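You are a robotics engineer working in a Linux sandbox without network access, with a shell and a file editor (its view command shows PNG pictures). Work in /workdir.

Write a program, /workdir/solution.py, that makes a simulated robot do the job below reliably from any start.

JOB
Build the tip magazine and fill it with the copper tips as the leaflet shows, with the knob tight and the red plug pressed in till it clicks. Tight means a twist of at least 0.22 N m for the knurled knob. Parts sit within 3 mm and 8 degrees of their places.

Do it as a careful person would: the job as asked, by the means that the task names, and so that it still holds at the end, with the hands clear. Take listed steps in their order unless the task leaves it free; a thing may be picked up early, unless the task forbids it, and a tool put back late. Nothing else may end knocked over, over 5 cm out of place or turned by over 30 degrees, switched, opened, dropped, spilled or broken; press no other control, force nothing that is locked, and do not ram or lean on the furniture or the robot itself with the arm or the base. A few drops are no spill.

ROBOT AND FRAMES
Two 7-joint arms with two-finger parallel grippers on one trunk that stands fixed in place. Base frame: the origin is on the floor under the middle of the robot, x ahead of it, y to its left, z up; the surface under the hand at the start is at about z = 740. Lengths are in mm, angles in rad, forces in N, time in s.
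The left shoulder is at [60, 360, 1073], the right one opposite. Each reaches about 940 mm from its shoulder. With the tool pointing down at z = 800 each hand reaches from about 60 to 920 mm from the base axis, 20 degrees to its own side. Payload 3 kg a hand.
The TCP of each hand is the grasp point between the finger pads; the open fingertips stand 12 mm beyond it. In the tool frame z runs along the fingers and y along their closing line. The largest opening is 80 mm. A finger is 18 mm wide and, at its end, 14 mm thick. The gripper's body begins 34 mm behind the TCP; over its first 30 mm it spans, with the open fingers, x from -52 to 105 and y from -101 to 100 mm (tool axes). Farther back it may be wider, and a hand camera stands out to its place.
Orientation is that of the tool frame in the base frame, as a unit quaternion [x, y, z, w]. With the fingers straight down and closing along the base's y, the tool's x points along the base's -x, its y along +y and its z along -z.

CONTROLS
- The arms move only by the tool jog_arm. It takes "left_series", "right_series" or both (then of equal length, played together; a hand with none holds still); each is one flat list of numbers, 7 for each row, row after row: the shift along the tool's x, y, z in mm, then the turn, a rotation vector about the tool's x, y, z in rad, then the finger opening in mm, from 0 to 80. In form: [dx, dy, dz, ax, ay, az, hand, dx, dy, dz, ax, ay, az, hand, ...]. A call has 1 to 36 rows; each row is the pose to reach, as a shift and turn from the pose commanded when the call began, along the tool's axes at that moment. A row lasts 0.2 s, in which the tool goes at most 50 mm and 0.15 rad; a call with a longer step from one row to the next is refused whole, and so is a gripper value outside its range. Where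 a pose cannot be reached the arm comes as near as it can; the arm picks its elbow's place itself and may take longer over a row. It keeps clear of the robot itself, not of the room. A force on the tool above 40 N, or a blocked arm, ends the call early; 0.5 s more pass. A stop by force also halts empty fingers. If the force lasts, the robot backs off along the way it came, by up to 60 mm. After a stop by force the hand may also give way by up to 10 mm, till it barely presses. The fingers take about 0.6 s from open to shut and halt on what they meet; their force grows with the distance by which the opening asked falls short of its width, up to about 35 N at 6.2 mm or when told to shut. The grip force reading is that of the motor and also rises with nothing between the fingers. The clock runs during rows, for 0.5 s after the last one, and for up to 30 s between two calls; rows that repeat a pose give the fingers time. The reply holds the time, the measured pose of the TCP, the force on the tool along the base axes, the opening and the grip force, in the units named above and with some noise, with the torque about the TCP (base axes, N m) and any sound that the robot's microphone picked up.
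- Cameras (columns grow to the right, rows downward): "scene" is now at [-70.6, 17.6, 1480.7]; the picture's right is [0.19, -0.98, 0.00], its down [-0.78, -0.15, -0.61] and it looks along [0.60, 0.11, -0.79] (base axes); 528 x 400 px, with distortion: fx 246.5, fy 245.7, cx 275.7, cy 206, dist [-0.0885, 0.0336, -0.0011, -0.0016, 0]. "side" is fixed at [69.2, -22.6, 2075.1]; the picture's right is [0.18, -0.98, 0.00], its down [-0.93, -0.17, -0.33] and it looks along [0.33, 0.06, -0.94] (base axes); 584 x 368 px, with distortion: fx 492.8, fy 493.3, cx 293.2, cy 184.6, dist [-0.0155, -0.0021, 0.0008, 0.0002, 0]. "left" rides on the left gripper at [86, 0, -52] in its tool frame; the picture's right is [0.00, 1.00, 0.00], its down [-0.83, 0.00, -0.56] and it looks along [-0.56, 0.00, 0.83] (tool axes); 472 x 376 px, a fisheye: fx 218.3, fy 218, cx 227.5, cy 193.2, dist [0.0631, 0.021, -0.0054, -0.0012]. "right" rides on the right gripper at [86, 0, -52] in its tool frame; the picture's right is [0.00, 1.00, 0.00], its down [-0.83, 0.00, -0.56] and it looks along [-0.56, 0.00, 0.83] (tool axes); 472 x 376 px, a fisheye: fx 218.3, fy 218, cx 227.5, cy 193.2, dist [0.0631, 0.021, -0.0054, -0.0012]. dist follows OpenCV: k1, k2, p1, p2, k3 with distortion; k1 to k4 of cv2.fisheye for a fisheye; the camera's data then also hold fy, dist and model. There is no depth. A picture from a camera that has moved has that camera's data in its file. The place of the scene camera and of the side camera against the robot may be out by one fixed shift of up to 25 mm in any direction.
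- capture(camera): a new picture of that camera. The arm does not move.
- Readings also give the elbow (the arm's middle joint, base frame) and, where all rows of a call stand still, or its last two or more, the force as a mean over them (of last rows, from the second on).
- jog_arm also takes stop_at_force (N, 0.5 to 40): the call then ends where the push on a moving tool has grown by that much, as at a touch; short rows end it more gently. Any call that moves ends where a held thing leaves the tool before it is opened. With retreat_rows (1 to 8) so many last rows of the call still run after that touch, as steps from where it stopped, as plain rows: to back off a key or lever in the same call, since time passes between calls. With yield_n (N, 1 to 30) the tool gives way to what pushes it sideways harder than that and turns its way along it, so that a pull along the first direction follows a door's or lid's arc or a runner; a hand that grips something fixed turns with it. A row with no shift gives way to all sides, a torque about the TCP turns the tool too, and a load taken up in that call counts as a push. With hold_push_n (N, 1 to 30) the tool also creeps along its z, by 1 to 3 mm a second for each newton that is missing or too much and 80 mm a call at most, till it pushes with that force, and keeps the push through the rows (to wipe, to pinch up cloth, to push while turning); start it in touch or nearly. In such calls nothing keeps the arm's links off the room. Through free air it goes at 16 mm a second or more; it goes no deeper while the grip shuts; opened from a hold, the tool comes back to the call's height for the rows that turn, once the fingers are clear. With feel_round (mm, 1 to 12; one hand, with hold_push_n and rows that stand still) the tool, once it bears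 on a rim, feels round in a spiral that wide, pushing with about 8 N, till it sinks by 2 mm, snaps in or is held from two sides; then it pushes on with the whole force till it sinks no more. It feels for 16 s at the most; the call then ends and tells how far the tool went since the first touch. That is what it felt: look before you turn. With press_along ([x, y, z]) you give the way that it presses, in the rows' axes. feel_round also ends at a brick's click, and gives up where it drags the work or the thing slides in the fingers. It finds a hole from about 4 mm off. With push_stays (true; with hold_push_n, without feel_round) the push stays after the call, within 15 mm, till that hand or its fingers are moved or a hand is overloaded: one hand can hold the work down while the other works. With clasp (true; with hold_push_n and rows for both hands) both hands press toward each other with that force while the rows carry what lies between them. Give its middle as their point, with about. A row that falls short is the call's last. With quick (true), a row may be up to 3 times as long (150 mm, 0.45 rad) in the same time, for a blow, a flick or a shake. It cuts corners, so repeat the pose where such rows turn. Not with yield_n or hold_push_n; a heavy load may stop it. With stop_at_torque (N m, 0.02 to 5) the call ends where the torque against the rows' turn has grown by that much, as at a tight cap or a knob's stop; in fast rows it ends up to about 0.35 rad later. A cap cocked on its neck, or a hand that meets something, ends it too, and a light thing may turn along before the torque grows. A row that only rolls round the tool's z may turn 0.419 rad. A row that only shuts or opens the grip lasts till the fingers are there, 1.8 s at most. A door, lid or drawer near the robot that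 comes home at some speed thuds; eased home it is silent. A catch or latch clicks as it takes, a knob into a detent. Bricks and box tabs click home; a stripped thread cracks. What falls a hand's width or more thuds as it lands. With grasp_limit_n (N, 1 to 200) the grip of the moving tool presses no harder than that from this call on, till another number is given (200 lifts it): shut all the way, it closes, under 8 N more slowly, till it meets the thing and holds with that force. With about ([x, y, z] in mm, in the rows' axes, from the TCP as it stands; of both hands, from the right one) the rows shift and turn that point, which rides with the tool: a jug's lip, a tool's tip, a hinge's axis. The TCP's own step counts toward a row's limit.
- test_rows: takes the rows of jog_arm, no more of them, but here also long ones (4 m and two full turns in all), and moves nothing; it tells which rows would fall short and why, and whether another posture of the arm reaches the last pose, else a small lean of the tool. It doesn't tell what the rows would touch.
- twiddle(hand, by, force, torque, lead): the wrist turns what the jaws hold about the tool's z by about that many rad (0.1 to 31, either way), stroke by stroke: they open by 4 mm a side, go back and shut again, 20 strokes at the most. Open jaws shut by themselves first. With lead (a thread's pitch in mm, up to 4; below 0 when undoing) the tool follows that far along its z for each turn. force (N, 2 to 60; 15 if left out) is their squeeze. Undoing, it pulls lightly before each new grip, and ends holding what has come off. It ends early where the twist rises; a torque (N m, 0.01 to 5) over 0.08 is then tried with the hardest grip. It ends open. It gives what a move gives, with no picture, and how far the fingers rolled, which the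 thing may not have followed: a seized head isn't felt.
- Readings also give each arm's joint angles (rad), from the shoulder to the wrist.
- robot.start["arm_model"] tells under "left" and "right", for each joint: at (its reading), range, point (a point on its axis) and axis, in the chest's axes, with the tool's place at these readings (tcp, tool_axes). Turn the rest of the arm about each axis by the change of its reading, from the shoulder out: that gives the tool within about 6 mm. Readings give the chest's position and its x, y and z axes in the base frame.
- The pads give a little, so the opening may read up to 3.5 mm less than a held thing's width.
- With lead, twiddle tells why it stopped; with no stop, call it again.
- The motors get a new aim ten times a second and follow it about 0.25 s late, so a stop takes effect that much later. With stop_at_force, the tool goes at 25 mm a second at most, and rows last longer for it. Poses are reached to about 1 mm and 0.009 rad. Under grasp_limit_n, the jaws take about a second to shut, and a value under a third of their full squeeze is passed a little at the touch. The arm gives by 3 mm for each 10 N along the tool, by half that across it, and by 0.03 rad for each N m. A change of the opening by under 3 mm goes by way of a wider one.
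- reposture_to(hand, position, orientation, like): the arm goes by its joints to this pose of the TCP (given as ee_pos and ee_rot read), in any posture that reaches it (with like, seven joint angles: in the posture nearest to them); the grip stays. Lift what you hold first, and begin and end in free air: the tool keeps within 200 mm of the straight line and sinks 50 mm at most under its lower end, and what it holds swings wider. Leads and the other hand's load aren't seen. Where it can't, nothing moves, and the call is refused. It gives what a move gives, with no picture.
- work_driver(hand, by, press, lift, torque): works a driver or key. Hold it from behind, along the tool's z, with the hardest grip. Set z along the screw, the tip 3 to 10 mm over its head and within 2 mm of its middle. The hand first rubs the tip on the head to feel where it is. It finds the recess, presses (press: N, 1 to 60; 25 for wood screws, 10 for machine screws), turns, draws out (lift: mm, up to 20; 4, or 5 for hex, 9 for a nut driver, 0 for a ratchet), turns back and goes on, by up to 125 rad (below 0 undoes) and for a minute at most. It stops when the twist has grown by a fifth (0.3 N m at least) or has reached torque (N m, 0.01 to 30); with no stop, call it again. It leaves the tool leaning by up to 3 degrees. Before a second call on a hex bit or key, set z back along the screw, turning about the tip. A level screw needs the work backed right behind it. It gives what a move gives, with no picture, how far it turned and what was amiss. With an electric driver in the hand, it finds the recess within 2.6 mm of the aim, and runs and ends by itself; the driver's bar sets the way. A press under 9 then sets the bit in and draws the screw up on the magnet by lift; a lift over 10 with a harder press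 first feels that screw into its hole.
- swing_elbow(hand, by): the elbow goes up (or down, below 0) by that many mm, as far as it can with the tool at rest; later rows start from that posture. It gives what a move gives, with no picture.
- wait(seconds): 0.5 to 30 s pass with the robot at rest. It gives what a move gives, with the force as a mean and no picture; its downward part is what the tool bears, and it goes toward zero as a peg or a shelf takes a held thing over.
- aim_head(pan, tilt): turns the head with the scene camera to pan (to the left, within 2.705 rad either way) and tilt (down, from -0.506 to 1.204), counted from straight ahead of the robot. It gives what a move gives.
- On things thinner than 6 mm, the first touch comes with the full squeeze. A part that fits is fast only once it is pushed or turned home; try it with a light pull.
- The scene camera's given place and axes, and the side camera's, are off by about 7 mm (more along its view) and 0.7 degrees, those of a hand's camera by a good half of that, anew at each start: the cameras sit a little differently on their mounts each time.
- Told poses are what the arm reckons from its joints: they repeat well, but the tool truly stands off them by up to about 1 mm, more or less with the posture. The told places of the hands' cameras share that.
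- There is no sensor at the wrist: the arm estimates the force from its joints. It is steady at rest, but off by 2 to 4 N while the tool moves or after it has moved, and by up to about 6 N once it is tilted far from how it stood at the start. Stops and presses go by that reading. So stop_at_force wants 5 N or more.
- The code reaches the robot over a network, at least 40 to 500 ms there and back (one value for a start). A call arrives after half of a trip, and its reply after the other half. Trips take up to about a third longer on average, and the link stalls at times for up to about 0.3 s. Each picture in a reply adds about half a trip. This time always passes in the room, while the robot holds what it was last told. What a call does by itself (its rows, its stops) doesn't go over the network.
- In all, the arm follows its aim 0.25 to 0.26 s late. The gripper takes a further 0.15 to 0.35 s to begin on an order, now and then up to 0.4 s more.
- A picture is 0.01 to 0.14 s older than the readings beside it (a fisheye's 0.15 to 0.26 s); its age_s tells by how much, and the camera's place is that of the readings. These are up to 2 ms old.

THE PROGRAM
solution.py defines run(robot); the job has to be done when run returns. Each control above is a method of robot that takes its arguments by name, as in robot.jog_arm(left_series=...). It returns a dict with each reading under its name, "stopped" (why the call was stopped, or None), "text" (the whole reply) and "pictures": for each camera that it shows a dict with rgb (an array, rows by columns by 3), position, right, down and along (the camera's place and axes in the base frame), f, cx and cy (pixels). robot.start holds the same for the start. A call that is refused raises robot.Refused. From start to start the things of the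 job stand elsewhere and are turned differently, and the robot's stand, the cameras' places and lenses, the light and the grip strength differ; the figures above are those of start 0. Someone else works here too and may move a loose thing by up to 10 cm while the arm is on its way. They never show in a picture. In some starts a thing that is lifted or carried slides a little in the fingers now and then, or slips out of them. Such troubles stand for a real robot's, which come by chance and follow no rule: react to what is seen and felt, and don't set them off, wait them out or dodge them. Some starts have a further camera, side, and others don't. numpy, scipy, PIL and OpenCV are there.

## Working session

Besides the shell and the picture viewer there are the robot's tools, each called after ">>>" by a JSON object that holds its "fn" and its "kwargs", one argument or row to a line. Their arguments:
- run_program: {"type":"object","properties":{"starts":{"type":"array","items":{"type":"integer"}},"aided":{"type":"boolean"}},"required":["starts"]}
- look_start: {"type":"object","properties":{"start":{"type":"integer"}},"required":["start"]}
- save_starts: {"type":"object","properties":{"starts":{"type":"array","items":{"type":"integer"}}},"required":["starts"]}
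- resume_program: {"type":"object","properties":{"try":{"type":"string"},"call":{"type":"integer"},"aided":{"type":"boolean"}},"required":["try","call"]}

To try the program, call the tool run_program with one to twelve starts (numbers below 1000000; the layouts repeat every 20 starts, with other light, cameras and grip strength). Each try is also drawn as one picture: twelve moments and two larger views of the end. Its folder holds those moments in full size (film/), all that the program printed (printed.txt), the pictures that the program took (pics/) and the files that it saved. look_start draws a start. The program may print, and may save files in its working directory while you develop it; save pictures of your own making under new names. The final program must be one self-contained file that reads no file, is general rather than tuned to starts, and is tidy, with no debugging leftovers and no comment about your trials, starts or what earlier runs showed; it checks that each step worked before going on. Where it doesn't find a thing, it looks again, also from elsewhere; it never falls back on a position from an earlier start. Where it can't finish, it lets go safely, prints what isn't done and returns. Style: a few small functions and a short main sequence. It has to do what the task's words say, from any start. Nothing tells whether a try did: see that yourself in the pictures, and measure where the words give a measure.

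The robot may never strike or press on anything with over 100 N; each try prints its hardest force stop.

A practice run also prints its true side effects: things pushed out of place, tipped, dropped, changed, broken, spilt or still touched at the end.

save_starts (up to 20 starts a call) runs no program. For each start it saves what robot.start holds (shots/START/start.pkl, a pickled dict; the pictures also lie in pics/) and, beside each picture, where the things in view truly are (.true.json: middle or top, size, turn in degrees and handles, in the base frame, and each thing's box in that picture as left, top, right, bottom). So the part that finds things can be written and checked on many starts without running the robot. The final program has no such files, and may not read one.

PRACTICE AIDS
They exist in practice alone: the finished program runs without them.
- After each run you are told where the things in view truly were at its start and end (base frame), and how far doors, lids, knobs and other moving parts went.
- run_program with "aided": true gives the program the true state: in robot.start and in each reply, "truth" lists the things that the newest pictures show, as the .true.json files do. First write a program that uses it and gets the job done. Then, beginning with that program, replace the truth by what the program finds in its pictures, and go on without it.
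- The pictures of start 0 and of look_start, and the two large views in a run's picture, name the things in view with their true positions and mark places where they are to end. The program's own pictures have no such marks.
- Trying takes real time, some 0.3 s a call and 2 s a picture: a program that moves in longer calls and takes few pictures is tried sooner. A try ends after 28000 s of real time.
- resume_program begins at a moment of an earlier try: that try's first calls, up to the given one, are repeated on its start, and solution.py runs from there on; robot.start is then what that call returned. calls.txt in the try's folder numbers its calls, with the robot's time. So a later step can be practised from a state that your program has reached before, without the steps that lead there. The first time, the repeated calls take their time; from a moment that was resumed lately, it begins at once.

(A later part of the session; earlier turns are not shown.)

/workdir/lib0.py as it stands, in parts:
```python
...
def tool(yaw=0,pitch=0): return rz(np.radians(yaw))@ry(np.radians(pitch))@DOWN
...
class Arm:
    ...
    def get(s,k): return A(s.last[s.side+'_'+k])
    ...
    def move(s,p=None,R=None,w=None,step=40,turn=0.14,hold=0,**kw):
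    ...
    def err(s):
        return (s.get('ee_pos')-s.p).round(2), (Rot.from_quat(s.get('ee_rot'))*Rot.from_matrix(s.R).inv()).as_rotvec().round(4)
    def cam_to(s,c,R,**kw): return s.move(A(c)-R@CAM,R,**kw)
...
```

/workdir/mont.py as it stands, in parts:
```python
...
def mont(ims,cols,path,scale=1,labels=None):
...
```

>>> {"fn": "run_program", "kwargs": {
  "starts": [0],
  "aided": true
}}

```text
start 0: the program ran to its end; ended at 102 s after 85 calls; force stops 0; side effects: none; picture: runs/003_start0/film.png
truly, at the start (base frame, mm): bronze bush middle [439.0, 53.0, 758.0], turned -79.0 degrees; magazine drum middle [454.0, 276.0, 756.0], turned -177.0 degrees; large copper tip middle [408.0, -76.0, 753.0], turned 74.0 degrees; small copper tip middle [433.0, -158.0, 752.0], turned -17.0 degrees; large copper tip middle [341.0, -91.0, 753.0], turned -89.0 degrees; small copper tip middle [731.0, 49.0, 752.0], turned 121.0 degrees; large copper tip middle [632.0, -129.0, 753.0], turned -18.0 degrees; small copper tip middle [783.0, -197.0, 752.0], turned 176.0 degrees; large copper tip middle [323.0, -158.0, 753.0], turned 157.0 degrees; small copper tip middle [469.0, -37.0, 752.0], turned -1.0 degrees; amber magazine cover middle [688.0, 308.0, 748.0], turned -89.0 degrees; knurled knob middle [667.0, 195.0, 749.0], turned 100.0 degrees; dust plug middle [721.0, -4.0, 750.0], turned 51.0 degrees; leaflet middle [880.0, 68.0, 873.0], turned -92.0 degrees
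truly, at the end (base frame, mm): bronze bush middle [439.0, 53.0, 758.0], turned -79.0 degrees; magazine drum middle [454.0, 276.0, 756.0], turned -177.0 degrees; large copper tip middle [408.0, -76.0, 753.0], turned 74.0 degrees; small copper tip middle [433.0, -158.0, 752.0], turned -17.0 degrees; large copper tip middle [341.0, -91.0, 753.0], turned -89.0 degrees; small copper tip middle [731.0, 49.0, 752.0], turned 121.0 degrees; large copper tip middle [632.0, -129.0, 753.0], turned -18.0 degrees; small copper tip middle [783.0, -197.0, 752.0], turned 176.0 degrees; large copper tip middle [323.0, -158.0, 753.0], turned 157.0 degrees; small copper tip middle [469.0, -37.0, 752.0], turned -1.0 degrees; amber magazine cover middle [688.0, 308.0, 748.0], turned -89.0 degrees; knurled knob middle [667.0, 195.0, 749.0], turned 100.0 degrees; dust plug middle [721.0, -4.0, 750.0], turned 51.0 degrees
 [-0.13, 0.14, -0.22]
left_grip_width: 80.0
left_grasp_force: 0.0
left_joint angles: [0.276, 1.204, -0.058, 0.483, -0.044, 1.101, 0.278]
left_elbow: [374.1, 275.9, 1110. ['left hand out of reach, approached as far as the arm can', "left joints allow a turn about the tool's z of"]
leaf70_50 (array([0., 0., 0.]), array([ 0.,  0., -0.])) [ 0.276  1.204 -0.058  0.483 -0.044  1.101  0.278]
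leaf-10_150 (array([ 0.08,  0.3 , -0.62]), array([-0.002 ,  0.0004, -0.0004])) [ 0.222  0.846 -0.054  1.304 -0.044  0.634  0.225]
leaf-10_50 (array([-0.02,  0.  , -0.32]), array([-0.002 ,  0.0004, -0.0004])) [ 0.356  0.953 -0.077  1.108 -0.075  0.735  0.37 ]
leaf-70_150 (array([0.48, 0.4 , 0.23]), array([-0.002 ,  0.0004, -0.0004])) [ 0.276  0.73  -0.096  1.614 -0.028  0.442  0.237]
leaf-70_50 (array([-0.02,  0.3 ,  0.13]), array([-0.002 ,  0.0004, -0.0004])) [ 0.428  0.808 -0.129  1.47  -0.059  0.524  0.401]
plate_top (array([ 0.13,  0.7 , -0.63]), array([ 0.0011, -0.0007, -0.0043])) [ 0.414  0.75  -0.003  1.478  0.175  1.323  0.328]
plate_obl (array([ 0.3,  0.6, -0.4]), array([ 0.002, -0.002,  0.   ])) [ 0.562  0.485 -0.068  2.066  0.052  0.592  0.459]
plate_low (array([-0.2,  0.9, -0.3]), array([ 0.0004,  0.0051, -0.002 ])) [ 1.047  0.513 -0.529  2.346 -0.267 -0.017  0.888]
drum_top (array([0.23, 0.6 , 0.27]), array([ 0.0015, -0.0007, -0.0024])) [ 0.424  0.344 -0.25   2.283  0.187  0.967  0.028]
drum_obl (array([1. , 1.3, 0.1]), array([ 0.   ,  0.   , -0.006])) [ 0.489  0.187 -0.234  2.728  0.185  0.236  0.073]
cover_top (array([ 0.33,  0.4 , -0.13]), array([ 0.0011, -0.0007, -0.0043])) [ 0.232  0.997 -0.251  1.176  0.229  1.433 -0.04 ]
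cover_obl (array([0.7, 1.1, 0.1]), array([ 0.002, -0.004,  0.   ])) [ 0.34   0.665 -0.258  1.922  0.286  0.588 -0.105]
cover_low (array([0.4, 1.2, 0. ]), array([ 0.0043, -0.0012, -0.0011])) [ 0.188  0.635 -0.021  2.225  0.414 -0.164 -0.25 ]
knob_top (array([ 0.63,  0.7 , -0.43]), array([-0.002 , -0.0007,  0.0004])) [ 0.398  0.974 -0.265  1.208  0.307  1.426  0.086]
knob_obl (array([0.4, 1.2, 0.3]), array([0.002, 0.002, 0.   ])) [ 0.569  0.661 -0.302  1.923  0.325  0.606  0.056]
knob_low (array([0.3, 0.9, 0. ]), array([-0.0039,  0.0007, -0.0009])) [ 0.593  0.642 -0.222  2.225  0.401 -0.12   0.035]
bush_top (array([-0.17,  0.7 , -0.73]), array([ 0.0039,  0.0012, -0.0009])) [ 0.892  0.499 -0.335  2.033  0.442  1.066  0.262]
bush_obl (array([-0.1,  1.1, -0.4]), array([ 0.002, -0.002,  0.   ])) [ 1.122  0.349 -0.379  2.447  0.335  0.387  0.452]
```

```bash
cd /workdir; cat > cam.py <<'E'
import numpy as np, cv2
A=np.array
def project(c,P):
    P=np.asarray(P,float)-c['position']
    x,y,z=P@c['right'],P@c['down'],P@c['along']
    k=c['dist']
    if c['model']=='fisheye':
        r=np.hypot(x,y)+1e-9; t=np.arctan2(r,z); t2=t*t
        s=t*(1+t2*(k[0]+t2*(k[1]+t2*(k[2]+t2*k[3]))))/r
        u,v=x*s,y*s
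    else:
        x,y=x/z,y/z; r2=x*x+y*y; s=1+r2*(k[0]+r2*(k[1]+r2*k[4]))
        u=x*s+2*k[2]*x*y+k[3]*(r2+2*x*x); v=y*s+k[2]*(r2+2*y*y)+2*k[3]*x*y
    return np.stack([c['f']*u+c['cx'],c['fy']*v+c['cy']],-1)
def plane(c,o,u,v,w,h,s):
    a,b=np.meshgrid(np.arange(-w/2,w/2,1/s),np.arange(-h/2,h/2,1/s))
    q=project(c,A(o)+a[...,None]*A(u)+b[...,None]*A(v)).astype(np.float32)
    return cv2.remap(c['rgb'],q[...,0],q[...,1],cv2.INTER_CUBIC)
def top(c,o,w,s): return plane(c,o,[0,-1,0],[-1,0,0],w,w,s)
def facing(c,o,w,s,h=None):
    d=A(o,float)-c['position']; d/=np.linalg.norm(d)
    u=-c['right']-d*(-c['right']@d); u/=np.linalg.norm(u); v=np.cross(d,u)
    return plane(c,o,u,v,w,h or w,s)
E
python3 - <<'E'
import pickle
from cam import *; from mont import mont
o={n:p for n,p,t in pickle.load(open('runs/003_start0/out.pkl','rb'))}
print(o.keys())
n=A([-0.82,0,0.57]); up=A([0.57,0,0.82]); c=A([870,68,873.])
ims=[]
for v,vv in ((70,75),(-10,-10),(-70,-95)):
  for u in (150,50,-50,-150):
    ims.append(plane(o[f'leaf{v}_{u}'],c+up*vv+[0,u,0],[0,-1,0],-up,125,105,3.8))
mont(ims,4,'v/leaf.png')
E
```

```text
dict_keys(['leaf70_-150', 'leaf70_-50', 'leaf-10_-150', 'leaf-10_-50', 'leaf-70_-150', 'leaf-70_-50', 'tip_top', 'tip_obl', 'tip2_top', 'tip2_obl', 'tip2_low', 'rack_top', 'rack_obl', 'plug_top', 'plug_obl', 'plug_low', 'leaf70_150', 'leaf70_50', 'leaf-10_150', 'leaf-10_50', 'leaf-70_150', 'leaf-70_50', 'plate_top', 'plate_obl', 'plate_low', 'drum_top', 'drum_obl', 'cover_top', 'cover_obl', 'cover_low', 'knob_top', 'knob_obl', 'knob_low', 'bush_top', 'bush_obl'])
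```

View /workdir/v/leaf.png

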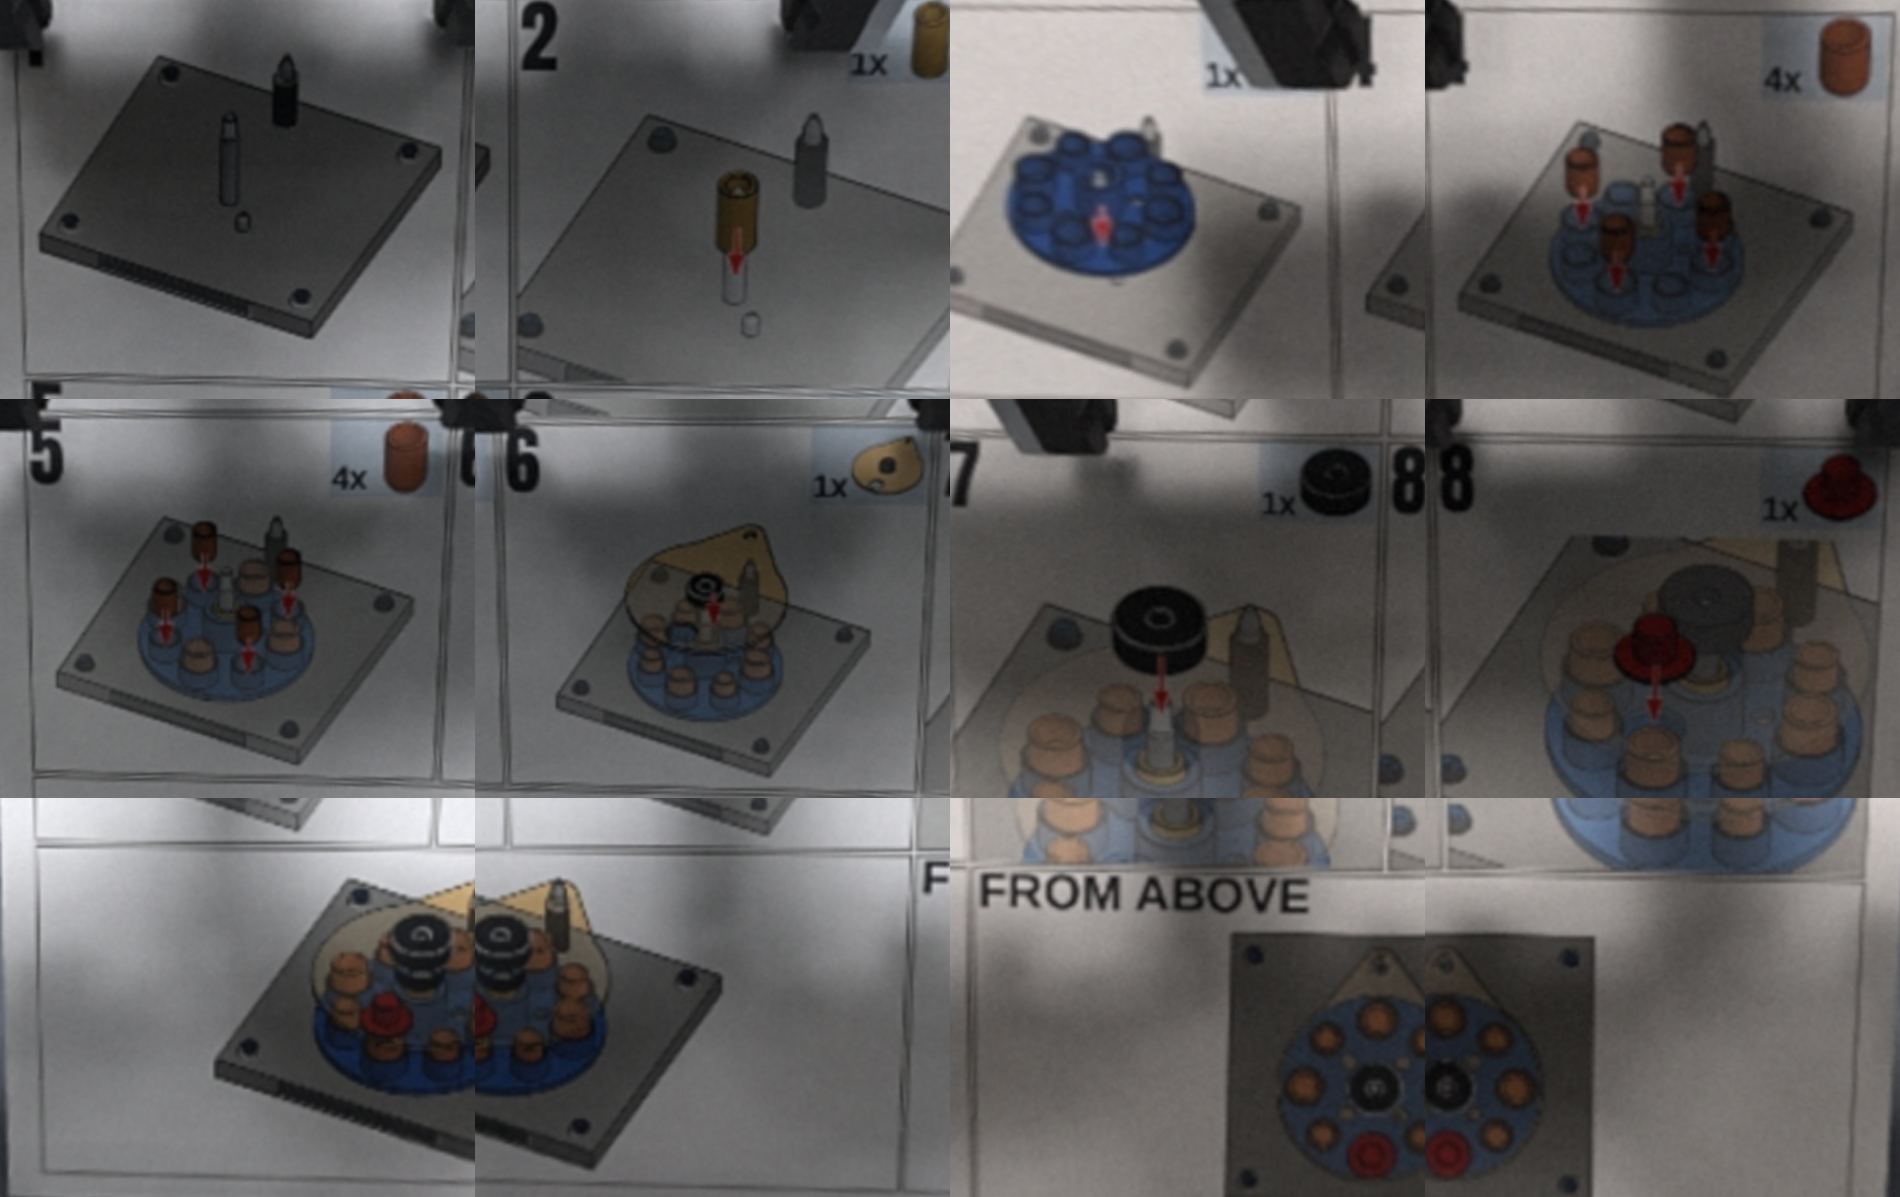

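```bash
cd /workdir; python3 - <<'E'
import pickle
from cam import *; from mont import mont
o={n:p for n,p,t in pickle.load(open('runs/003_start0/out.pkl','rb'))}
ims=[];lab=[]
for n,c,w in (('plate_top',[590,70,770],200),('plate_obl',[590,70,770],160),('plate_low',[590,70,780],140),('drum_top',[454,276,756],130),('drum_obl',[454,276,756],130),('rack_obl',[530,-150,757],220),('cover_top',[688,308,745],160),('cover_obl',[688,308,745],160),('cover_low',[688,308,745],140)):
    ims.append(facing(o[n],c,w,500/w)); lab.append(n)
mont(ims,3,'v/a.png',labels=lab)
ims=[];lab=[]
for n,c in (('tip',[408,-76,753]),('tip2',[632,-129,753]),('plug',[721,-4,750]),('knob',[667,195,750]),('bush',[439,53,758])):
  for k in ('top','obl','low'):
    if n+'_'+k in o: ims.append(facing(o[n+'_'+k],c,50,6)); lab.append(n+k)
mont(ims,5,'v/b.png',labels=lab)
E
```

```text
(no output)
```

View /workdir/v/a.png

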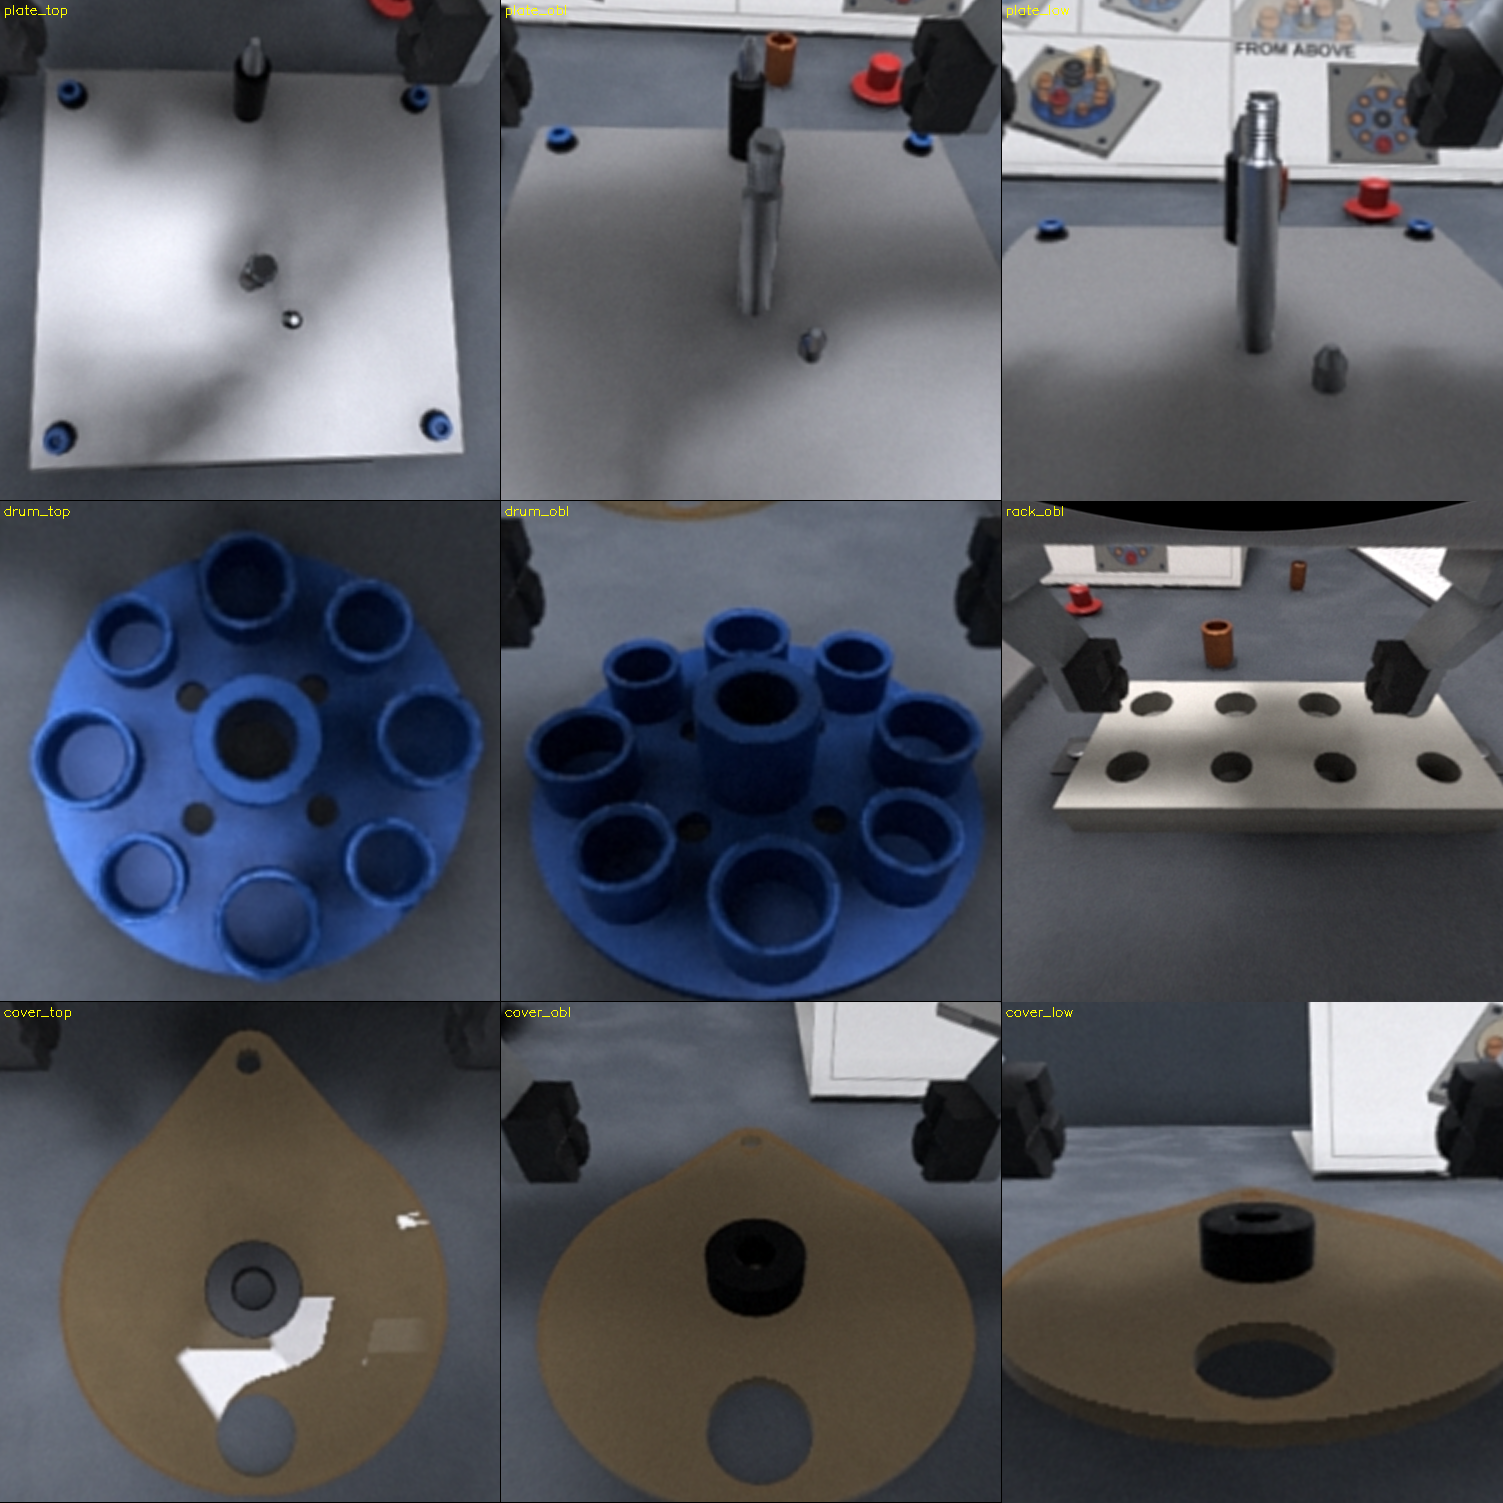

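View /workdir/v/b.png

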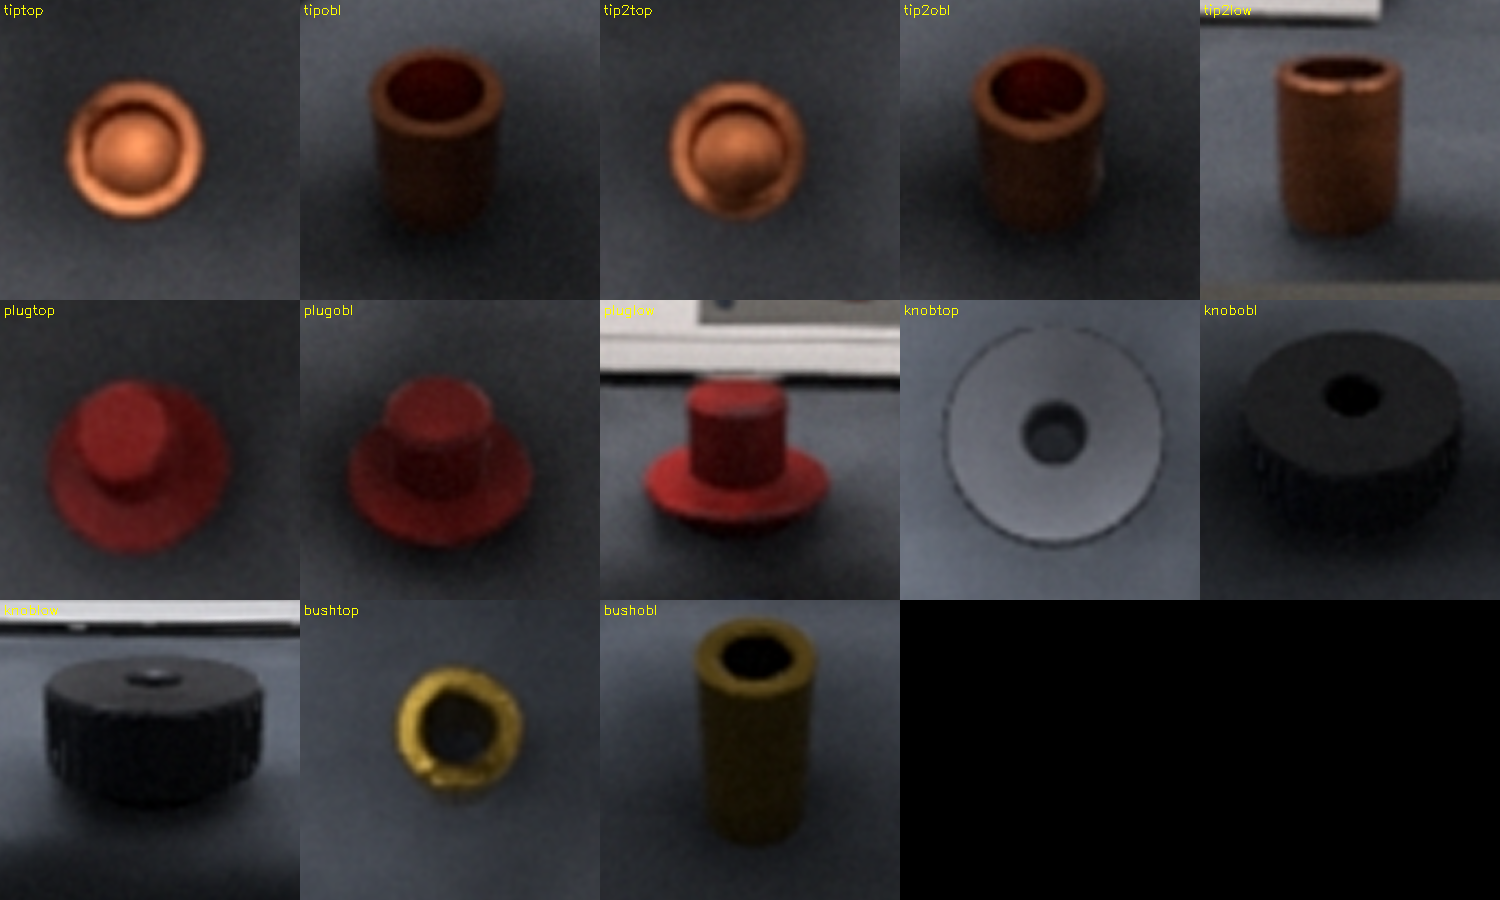

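```bash
cd /workdir; cat > exp2.py <<'E'
def run(robot):
    t0=time.time()
    L=Arm(robot,'left'); Rr=Arm(robot,'right')
    out=[]
    def shot(H,n):
        r=H.shot(); out.append((n,H.side,r['pictures'][H.side],{k:v for k,v in H.last.items() if k!='pictures'},r['truth'])); print(n,H.err(),H.get('joint angles'),H.get('force'))
    # gripper photos
    Rr.move([520,-60,900],tool(0),w=20,hold=3)
    L.cam_to([520,190,960],tool(-90,-30),hold=2); shot(L,'grip_side')
    Rr.move([520,-60,900],tool(90),hold=2); L.move(hold=1); shot(L,'grip_back')
    Rr.move([520,-100,900],tool(-90),hold=2); L.move(hold=1); shot(L,'grip_front')
    Rr.move([450,-420,1000],tool(),w=80)
    L.move([560,150,950],tool())
    def ring(H,name,c,yaws,hs):
        for y in yaws:
            for h,pt in hs:
                H.move(A(c)+[0,0,h],tool(y,pt),hold=2); shot(H,f'{name}_{y}_{h}_{pt}')
    ring(L,'plate',[575,70,752],(60,0,-60,-120,-180),((90,0),(150,0)))
    ring(L,'plate',[575,70,752],(-90,0),((100,-25),(100,25)))
    L.move([454,276,900],tool())
    ring(L,'drum',[454,276,740],(80,-10,-100,-170),((60,0),))
    ring(L,'drum',[454,276,740],(-90,),((60,-25),))
    L.move([688,308,880],tool())
    ring(L,'cover',[688,308,740],(80,-90,-170),((60,0),))
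    L.move([450,420,1000],tool())
    Rr.move([560,0,950],tool())
    ring(Rr,'plate',[575,70,752],(-60,0,60,120,180),((90,0),(150,0)))
    ring(Rr,'plate',[575,70,752],(90,0),((100,-25),(100,20)))
    Rr.move([450,-420,1000],tool())
    print(robot.test_rows(right_series=[-600,0,0,0,0,0,80]))
    pickle.dump(out,open('out.pkl','wb'))
    print('real',time.time()-t0)
E
cat lib0.py exp2.py > solution.py
```

```text
(no output)
```

>>> {"fn": "run_program", "kwargs": {
  "starts": [0],
  "aided": true
}}

```text
start 0: the program ran to its end; ended at 144 s after 89 calls; force stops 0; side effects: none; picture: runs/004_start0/film.png
truly, at the start (base frame, mm): bronze bush middle [439.0, 53.0, 758.0], turned -79.0 degrees; magazine drum middle [454.0, 276.0, 756.0], turned -177.0 degrees; large copper tip middle [408.0, -76.0, 753.0], turned 74.0 degrees; small copper tip middle [433.0, -158.0, 752.0], turned -17.0 degrees; large copper tip middle [341.0, -91.0, 753.0], turned -89.0 degrees; small copper tip middle [731.0, 49.0, 752.0], turned 121.0 degrees; large copper tip middle [632.0, -129.0, 753.0], turned -18.0 degrees; small copper tip middle [783.0, -197.0, 752.0], turned 176.0 degrees; large copper tip middle [323.0, -158.0, 753.0], turned 157.0 degrees; small copper tip middle [469.0, -37.0, 752.0], turned -1.0 degrees; amber magazine cover middle [688.0, 308.0, 748.0], turned -89.0 degrees; knurled knob middle [667.0, 195.0, 749.0], turned 100.0 degrees; dust plug middle [721.0, -4.0, 750.0], turned 51.0 degrees; leaflet middle [880.0, 68.0, 873.0], turned -92.0 degrees
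truly, at the end (base frame, mm): bronze bush middle [439.0, 53.0, 758.0], turned -79.0 degrees; magazine drum middle [454.0, 276.0, 756.0], turned -177.0 degrees; large copper tip middle [408.0, -76.0, 753.0], turned 74.0 degrees; small copper tip middle [433.0, -158.0, 752.0], turned -17.0 degrees; large copper tip middle [341.0, -91.0, 753.0], turned -89.0 degrees; small copper tip middle [731.0, 49.0, 752.0], turned 121.0 degrees; large copper tip middle [632.0, -129.0, 753.0], turned -18.0 degrees; small copper tip middle [783.0, -197.0, 752.0], turned 176.0 degrees; large copper tip middle [323.0, -158.0, 753.0], turned 157.0 degrees; small copper tip middle [469.0, -37.0, 752.0], turned -1.0 degrees; amber magazine cover middle [688.0, 308.0, 748.0], turned -89.0 degrees; knurled knob middle [667.0, 195.0, 749.0], turned 100.0 degrees; dust plug middle [721.0, -4.0, 750.0], turned 51.0 degrees
004, -0.0032, -0.002 ])) [ 1.138  0.628 -0.442  1.974 -0.216  0.283  1.012] [-0.8  0.3  1.4]
plate_0_100_20 (array([-0.1, -0.2,  0.5]), array([-0.0039,  0.0049,  0.0007])) [ 0.644  0.803 -0.003  1.4    0.218  1.236  0.538] [1.3 0.4 0.5]
{'stopped': None, 'text': 'right hand would fall short: row 1 (row 1: the arm is stretched; short by 197.0 mm and 0.0 rad; no clear posture reaches the last pose from here)', 'right hand would fall short': 'row 1 (row 1: the arm is stretched; short by 197.0 mm and 0.0 rad; no clear posture reaches the last pose from here)', 'truth': [{'name': 'bronze bush', 'centre': [439.0, 53.0, 758.0], 'size': [18.0, 17.0, 36.0], 'yaw': -79.0, 'tilt': 0, 'foot_top_z': [740.0, 776.0]}, {'name': 'magazine drum', 'centre': [454.0, 276.0, 756.0], 'size': [114.0, 114.0, 32.0], 'yaw': -177.0, 'tilt': 0, 'foot_top_z': [740.0, 772.0]}, {'name': 'large copper tip',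 'centre': [408.0, -76.0, 753.0], 'size': [20.0, 20.0, 27.0], 'yaw': 74.0, 'tilt': 0, 'foot_top_z': [740.0, 767.0]}, {'name': 'small copper tip', 'centre': [433.0, -158.0, 752.0], 'size': [16.0, 16.0, 25.0], 'yaw': -17.0, 'tilt': 0, 'foot_top_z': [740.0, 765.0]}, {'name': 'large copper tip', 'centre': [341.0, -91.0, 753.0], 'size': [20.0, 20.0, 27.0], 'yaw': -89.0, 'tilt': 0, 'foot_top_z': [740.0, 767.0]}, {'name': 'small copper tip', 'centre': [731.0, 49.0, 752.0], 'size': [16.0, 16.0, 25.0], 'yaw': 121.0, 'tilt': 0, 'foot_top_z': [740.0, 765.0]}, {'name': 'large copper tip', 'centre': [632.0, -129.0, 753.0], 'size': [20.0, 20.0, 27.0], 'yaw': -18.0, 'tilt': 0, 'foot_top_z': [740.0, 767.0]}, {'name': 'small copper tip', 'centre': [783.0, -197.0, 752.0], 'size': [16.0, 16.0, 25.0], 'yaw': 176.0, 'tilt': 0, 'foot_top_z': [740.0, 765.0]}, {'name': 'large copper tip', 'centre': [323.0, -158.0, 753.0], 'size': [20.0, 20.0, 27.0], 'yaw': 157.0, 'tilt': 0, 'foot_top_z': [740.0, 767.0]}, {'name': 'small copper tip', 'centre': [469.0, -37.0, 752.0], 'size': [16.0, 16.0, 25.0], 'yaw': -1.0, 'tilt': 0, 'foot_top_z': [740.0, 765.0]}, {'name': 'amber magazine cover', 'centre': [688.0, 308.0, 748.0], 'size': [118.0, 143.0, 16.0], 'yaw': -89.0, 'tilt': 0, 'foot_top_z': [740.0, 756.0]}, {'name': 'knurled knob', 'centre': [667.0, 195.0, 749.0], 'size': [34.0, 34.0, 19.0], 'yaw': 100.0, 'tilt': 0, 'foot_top_z': [740.0, 759.0]}, {'name': 'dust plug', 'centre': [721.0, -4.0, 750.0], 'size': [30.0, 30.0, 21.0], 'yaw': 51.0, 'tilt': 0, 'foot_top_z': [740.0, 761.0]}], 'pictures': {}}
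real 127.75660586357117
```

```bash
cd /workdir; d=$(ls -d runs/* | tail -1); head -30 $d/printed.txt | cut -c1-200;  python3 - $d <<'E'
import pickle,sys
from cam import *; from mont import mont
o=pickle.load(open(sys.argv[1]+'/out.pkl','rb'))
ims=[]
for (n,s,p,r,t),y in zip(o[:3],(-60,-60,-100)):
    im=plane(p,[520,y,940],[-1,0,0],[0,0,-1],260,200,2.4)
    for k in range(-120,121,20): cv2.line(im,(int((130+k)*2.4),470),(int((130+k)*2.4),480 if k else 440),(255,255,0),1)
    for k in range(-40,121,20): cv2.line(im,(0,int((140-k)*2.4)),(10 if k else 40,int((140-k)*2.4)),(255,255,0),1)
    ims.append(im)
mont(ims,3,'v/a.png')
E
```

```text
grip_side (array([0.1 , 0.08, 0.63]), array([ 0.    , -0.002 ,  0.0035])) [ 0.318  0.063  0.14   2.367  0.834  0.635 -1.78 ] [0.7 1.5 0.6]
grip_back (array([0.  , 0.08, 0.73]), array([ 0.    , -0.002 ,  0.0035])) [ 0.318  0.063  0.14   2.367  0.834  0.635 -1.78 ] [-0.5  1.4  0.8]
grip_front (array([0.  , 0.08, 0.73]), array([ 0.    , -0.002 ,  0.0035])) [ 0.318  0.063  0.14   2.367  0.834  0.635 -1.78 ] [ 0.9  0.7 -0.1]
plate_60_90_0 (array([ 0.1, -0.2,  0.2]), array([ 0.0025,  0.0037, -0.0027])) [ 0.618  0.473 -0.103  2.061  0.082  0.614  1.501] [0.4 0.2 0.9]
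plate_60_150_0 (array([ 0.2, -0.2,  0.2]), array([ 0.0025,  0.0037, -0.0027])) [ 0.627  0.356 -0.117  2.059  0.059  0.733  1.515] [0.  0.4 0.2]
plate_0_90_0 (array([ 0.1, -0.3, -0.3]), array([-0.002, -0.002,  0.   ])) [ 0.45   0.471  0.063  2.066 -0.049  0.604  0.546] [-1.1 -0.4  0.6]
plate_0_150_0 (array([0.2, 0.1, 0. ]), array([-0.002, -0.002,  0.   ])) [ 0.443  0.353  0.072  2.065 -0.037  0.724  0.538] [ 0.  -0.1 -0.3]
plate_-60_90_0 (array([-0.1, -0.2, -0.3]), array([-0.0007,  0.0027, -0.0018])) [ 0.279  0.483  0.232  2.061 -0.18   0.618 -0.415] [-1.2  1.7  1. ]
plate_-60_150_0 (array([-0.3, -0.5,  0.4]), array([-0.0007,  0.0027, -0.    ])) [ 0.257  0.365  0.264  2.059 -0.134  0.735 -0.443] [0.8 0.  0.1]
plate_-120_90_0 (array([-0.2, -0.2,  0.2]), array([-0.0025, -0.0037,  0.    ])) [ 0.14   0.503  0.374  2.061 -0.305  0.625 -1.375] [-0.6  0.7  0.1]
plate_-120_150_0 (array([-0.1,  0.1,  0. ]), array([-0.0025, -0.0037,  0.0018])) [ 0.099  0.384  0.426  2.063 -0.232  0.737 -1.422] [-0.1  0.8  0.7]
plate_-180_90_0 (array([ 0.5, -0.1,  0.4]), array([ 0.   , -0.002,  0.004])) [-0.031  0.548  0.548  2.047 -0.459  0.663 -2.321] [ 0.6  1.  -0.6]
plate_-180_150_0 (array([ 0.1, -0.3,  0.4]), array([ 0.   , -0.002,  0.004])) [-0.091  0.431  0.625  2.053 -0.361  0.764 -2.382] [ 0.6 -0.6 -1.6]
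plate_-90_100_-25 (array([0.2, 0.3, 0.3]), array([-0.0015,  0.002 ,  0.0025])) [-0.157  0.513  0.625  2.19   0.316  0.374 -1.475] [ 0.5 -0.1 -0.6]
plate_-90_100_25 (array([ 0.1, -0.7,  0.6]), array([-0.0002, -0.0003,  0.0014])) [ 0.539  0.562  0.072  1.838 -0.456  1.052 -0.672] [-0.1 -0.3  0.8]
plate_0_100_-25 (array([ 0.3, -0.2,  0.3]), array([0.    , 0.0007, 0.    ])) [ 0.96   0.454 -0.466  2.286 -0.435  0.08   1.   ] [-0.1  2.2  1.2]
plate_0_100_25 (array([ 0.3, -0.2,  0.2]), array([ 0.    , -0.0007,  0.    ])) [0.374 0.634 0.098 1.702 0.141 1.206 0.386] [0.  0.1 0. ]
drum_80_60_0 (array([ 0. ,  0.2, -0.1]), array([0.0015, 0.0013, 0.0017])) [ 0.304  0.222 -0.077  2.697  0.066  0.225  1.56 ] [ 0.1 -0.1  0.2]
drum_-10_60_0 (array([-0.3, -0.8,  0.4]), array([ 0.0038, -0.0023,  0.0003])) [-0.024  0.225  0.192  2.697 -0.209  0.227  0.194] [-0.1  0.3  1. ]
drum_-100_60_0 (array([ 0.5, -0.5,  0.1]), array([ 0.001 , -0.0043,  0.0032])) [-0.363  0.26   0.471  2.677 -0.487  0.257 -1.176] [-0.6  0.9 -0.3]
drum_-170_60_0 (array([ 0.1, -0.1,  0.1]), array([-0.002 , -0.0002, -0.0003])) [-0.63   0.318  0.693  2.655 -0.703  0.309 -2.248] [ 0.5  0.1 -1. ]
drum_-90_60_-25 (array([ 0. , -0.4, -0.1]), array([-0.0042, -0.0014,  0.0003])) [-1.04   0.503  1.016  2.712  0.087  0.182 -1.735] [-0.7  0.6  0.2]
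cover_80_60_0 (array([ 0.7, -0.3, -0.2]), array([-0.0026,  0.0031,  0.0004])) [ 0.223  0.654 -0.145  1.885  0.159  0.616  1.377] [ 0.3  0.8 -0.6]
cover_-90_60_0 (array([ 0.7, -0.4,  0. ]), array([ 0.0028,  0.    , -0.0014])) [-0.305  0.7    0.401  1.873 -0.429  0.654 -1.216] [ 0.2 -0.1  0.1]
cover_-170_60_0 (array([0.2, 0. , 0. ]), array([-0.0002,  0.002 , -0.0023])) [-0.539  0.798  0.66   1.85  -0.702  0.745 -2.456] [-0.3 -0.6  0.7]
plate_-60_90_0 (array([ 0. , -0.7, -0.5]), array([0.0037, 0.0025, 0.0044])) [ 0.887  0.675 -0.215  1.723  0.197  0.764  1.618] [0.3 0.4 1.1]
plate_-60_150_0 (array([ 0. , -0.7,  0.2]), array([0.0037, 0.0025, 0.0044])) [ 0.899  0.572 -0.234  1.721  0.169  0.867  1.635] [-1.1  1.3 -0.8]
plate_0_90_0 (array([ 0.7, -0.1,  0.4]), array([0.002, 0.004, 0.002])) [ 0.717  0.663 -0.026  1.719  0.028  0.761  0.675] [ 0.5 -0.2  1.8]
plate_0_150_0 (array([-0.3, -0.6,  0.3]), array([0.002, 0.004, 0.   ])) [ 0.717  0.56  -0.026  1.721  0.023  0.862  0.681] [-0.8  0.2  0.4]
plate_60_90_0 (array([ 0.1,  0. , -0.3]), array([ 0.001 , -0.0017, -0.0017])) [ 0.552  0.668  0.161  1.723 -0.145  0.759 -0.262] [0.2 0.1 0.6]
```

View /workdir/v/a.png

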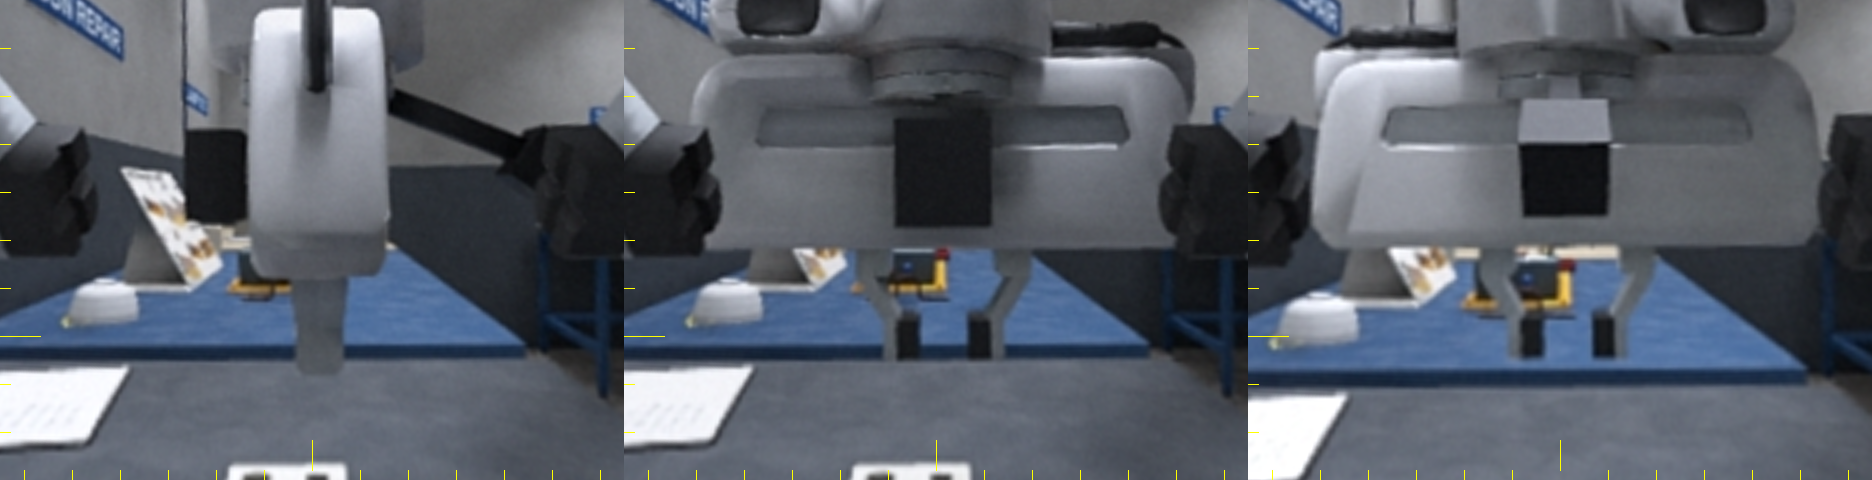

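```bash
cd /workdir; cat >> cam.py <<'E'
def ray(c,q):
    q=np.asarray(q,float); u=(q[...,0]-c['cx'])/c['f']; v=(q[...,1]-c['cy'])/c['fy']
    rd=np.hypot(u,v)+1e-12; k=c['dist']; ts=np.linspace(0,1.5,600); t2=ts*ts
    t=np.interp(rd,ts*(1+t2*(k[0]+t2*(k[1]+t2*(k[2]+t2*k[3])))),ts); s=np.sin(t)/rd
    return (u*s)[...,None]*c['right']+(v*s)[...,None]*c['down']+np.cos(t)[...,None]*c['along']
E
python3 - <<'E'
import pickle
from cam import *; from mont import mont
o={(n,s):p for n,s,p,r,t in pickle.load(open('runs/004_start0/out.pkl','rb'))}
ks=[k for k in o if k[0].startswith('plate') and k[1]=='left'][:12]
mont([o[k]['rgb'] for k in ks],4,'v/a.png',labels=ks)
E
```

```text
(no output)
```

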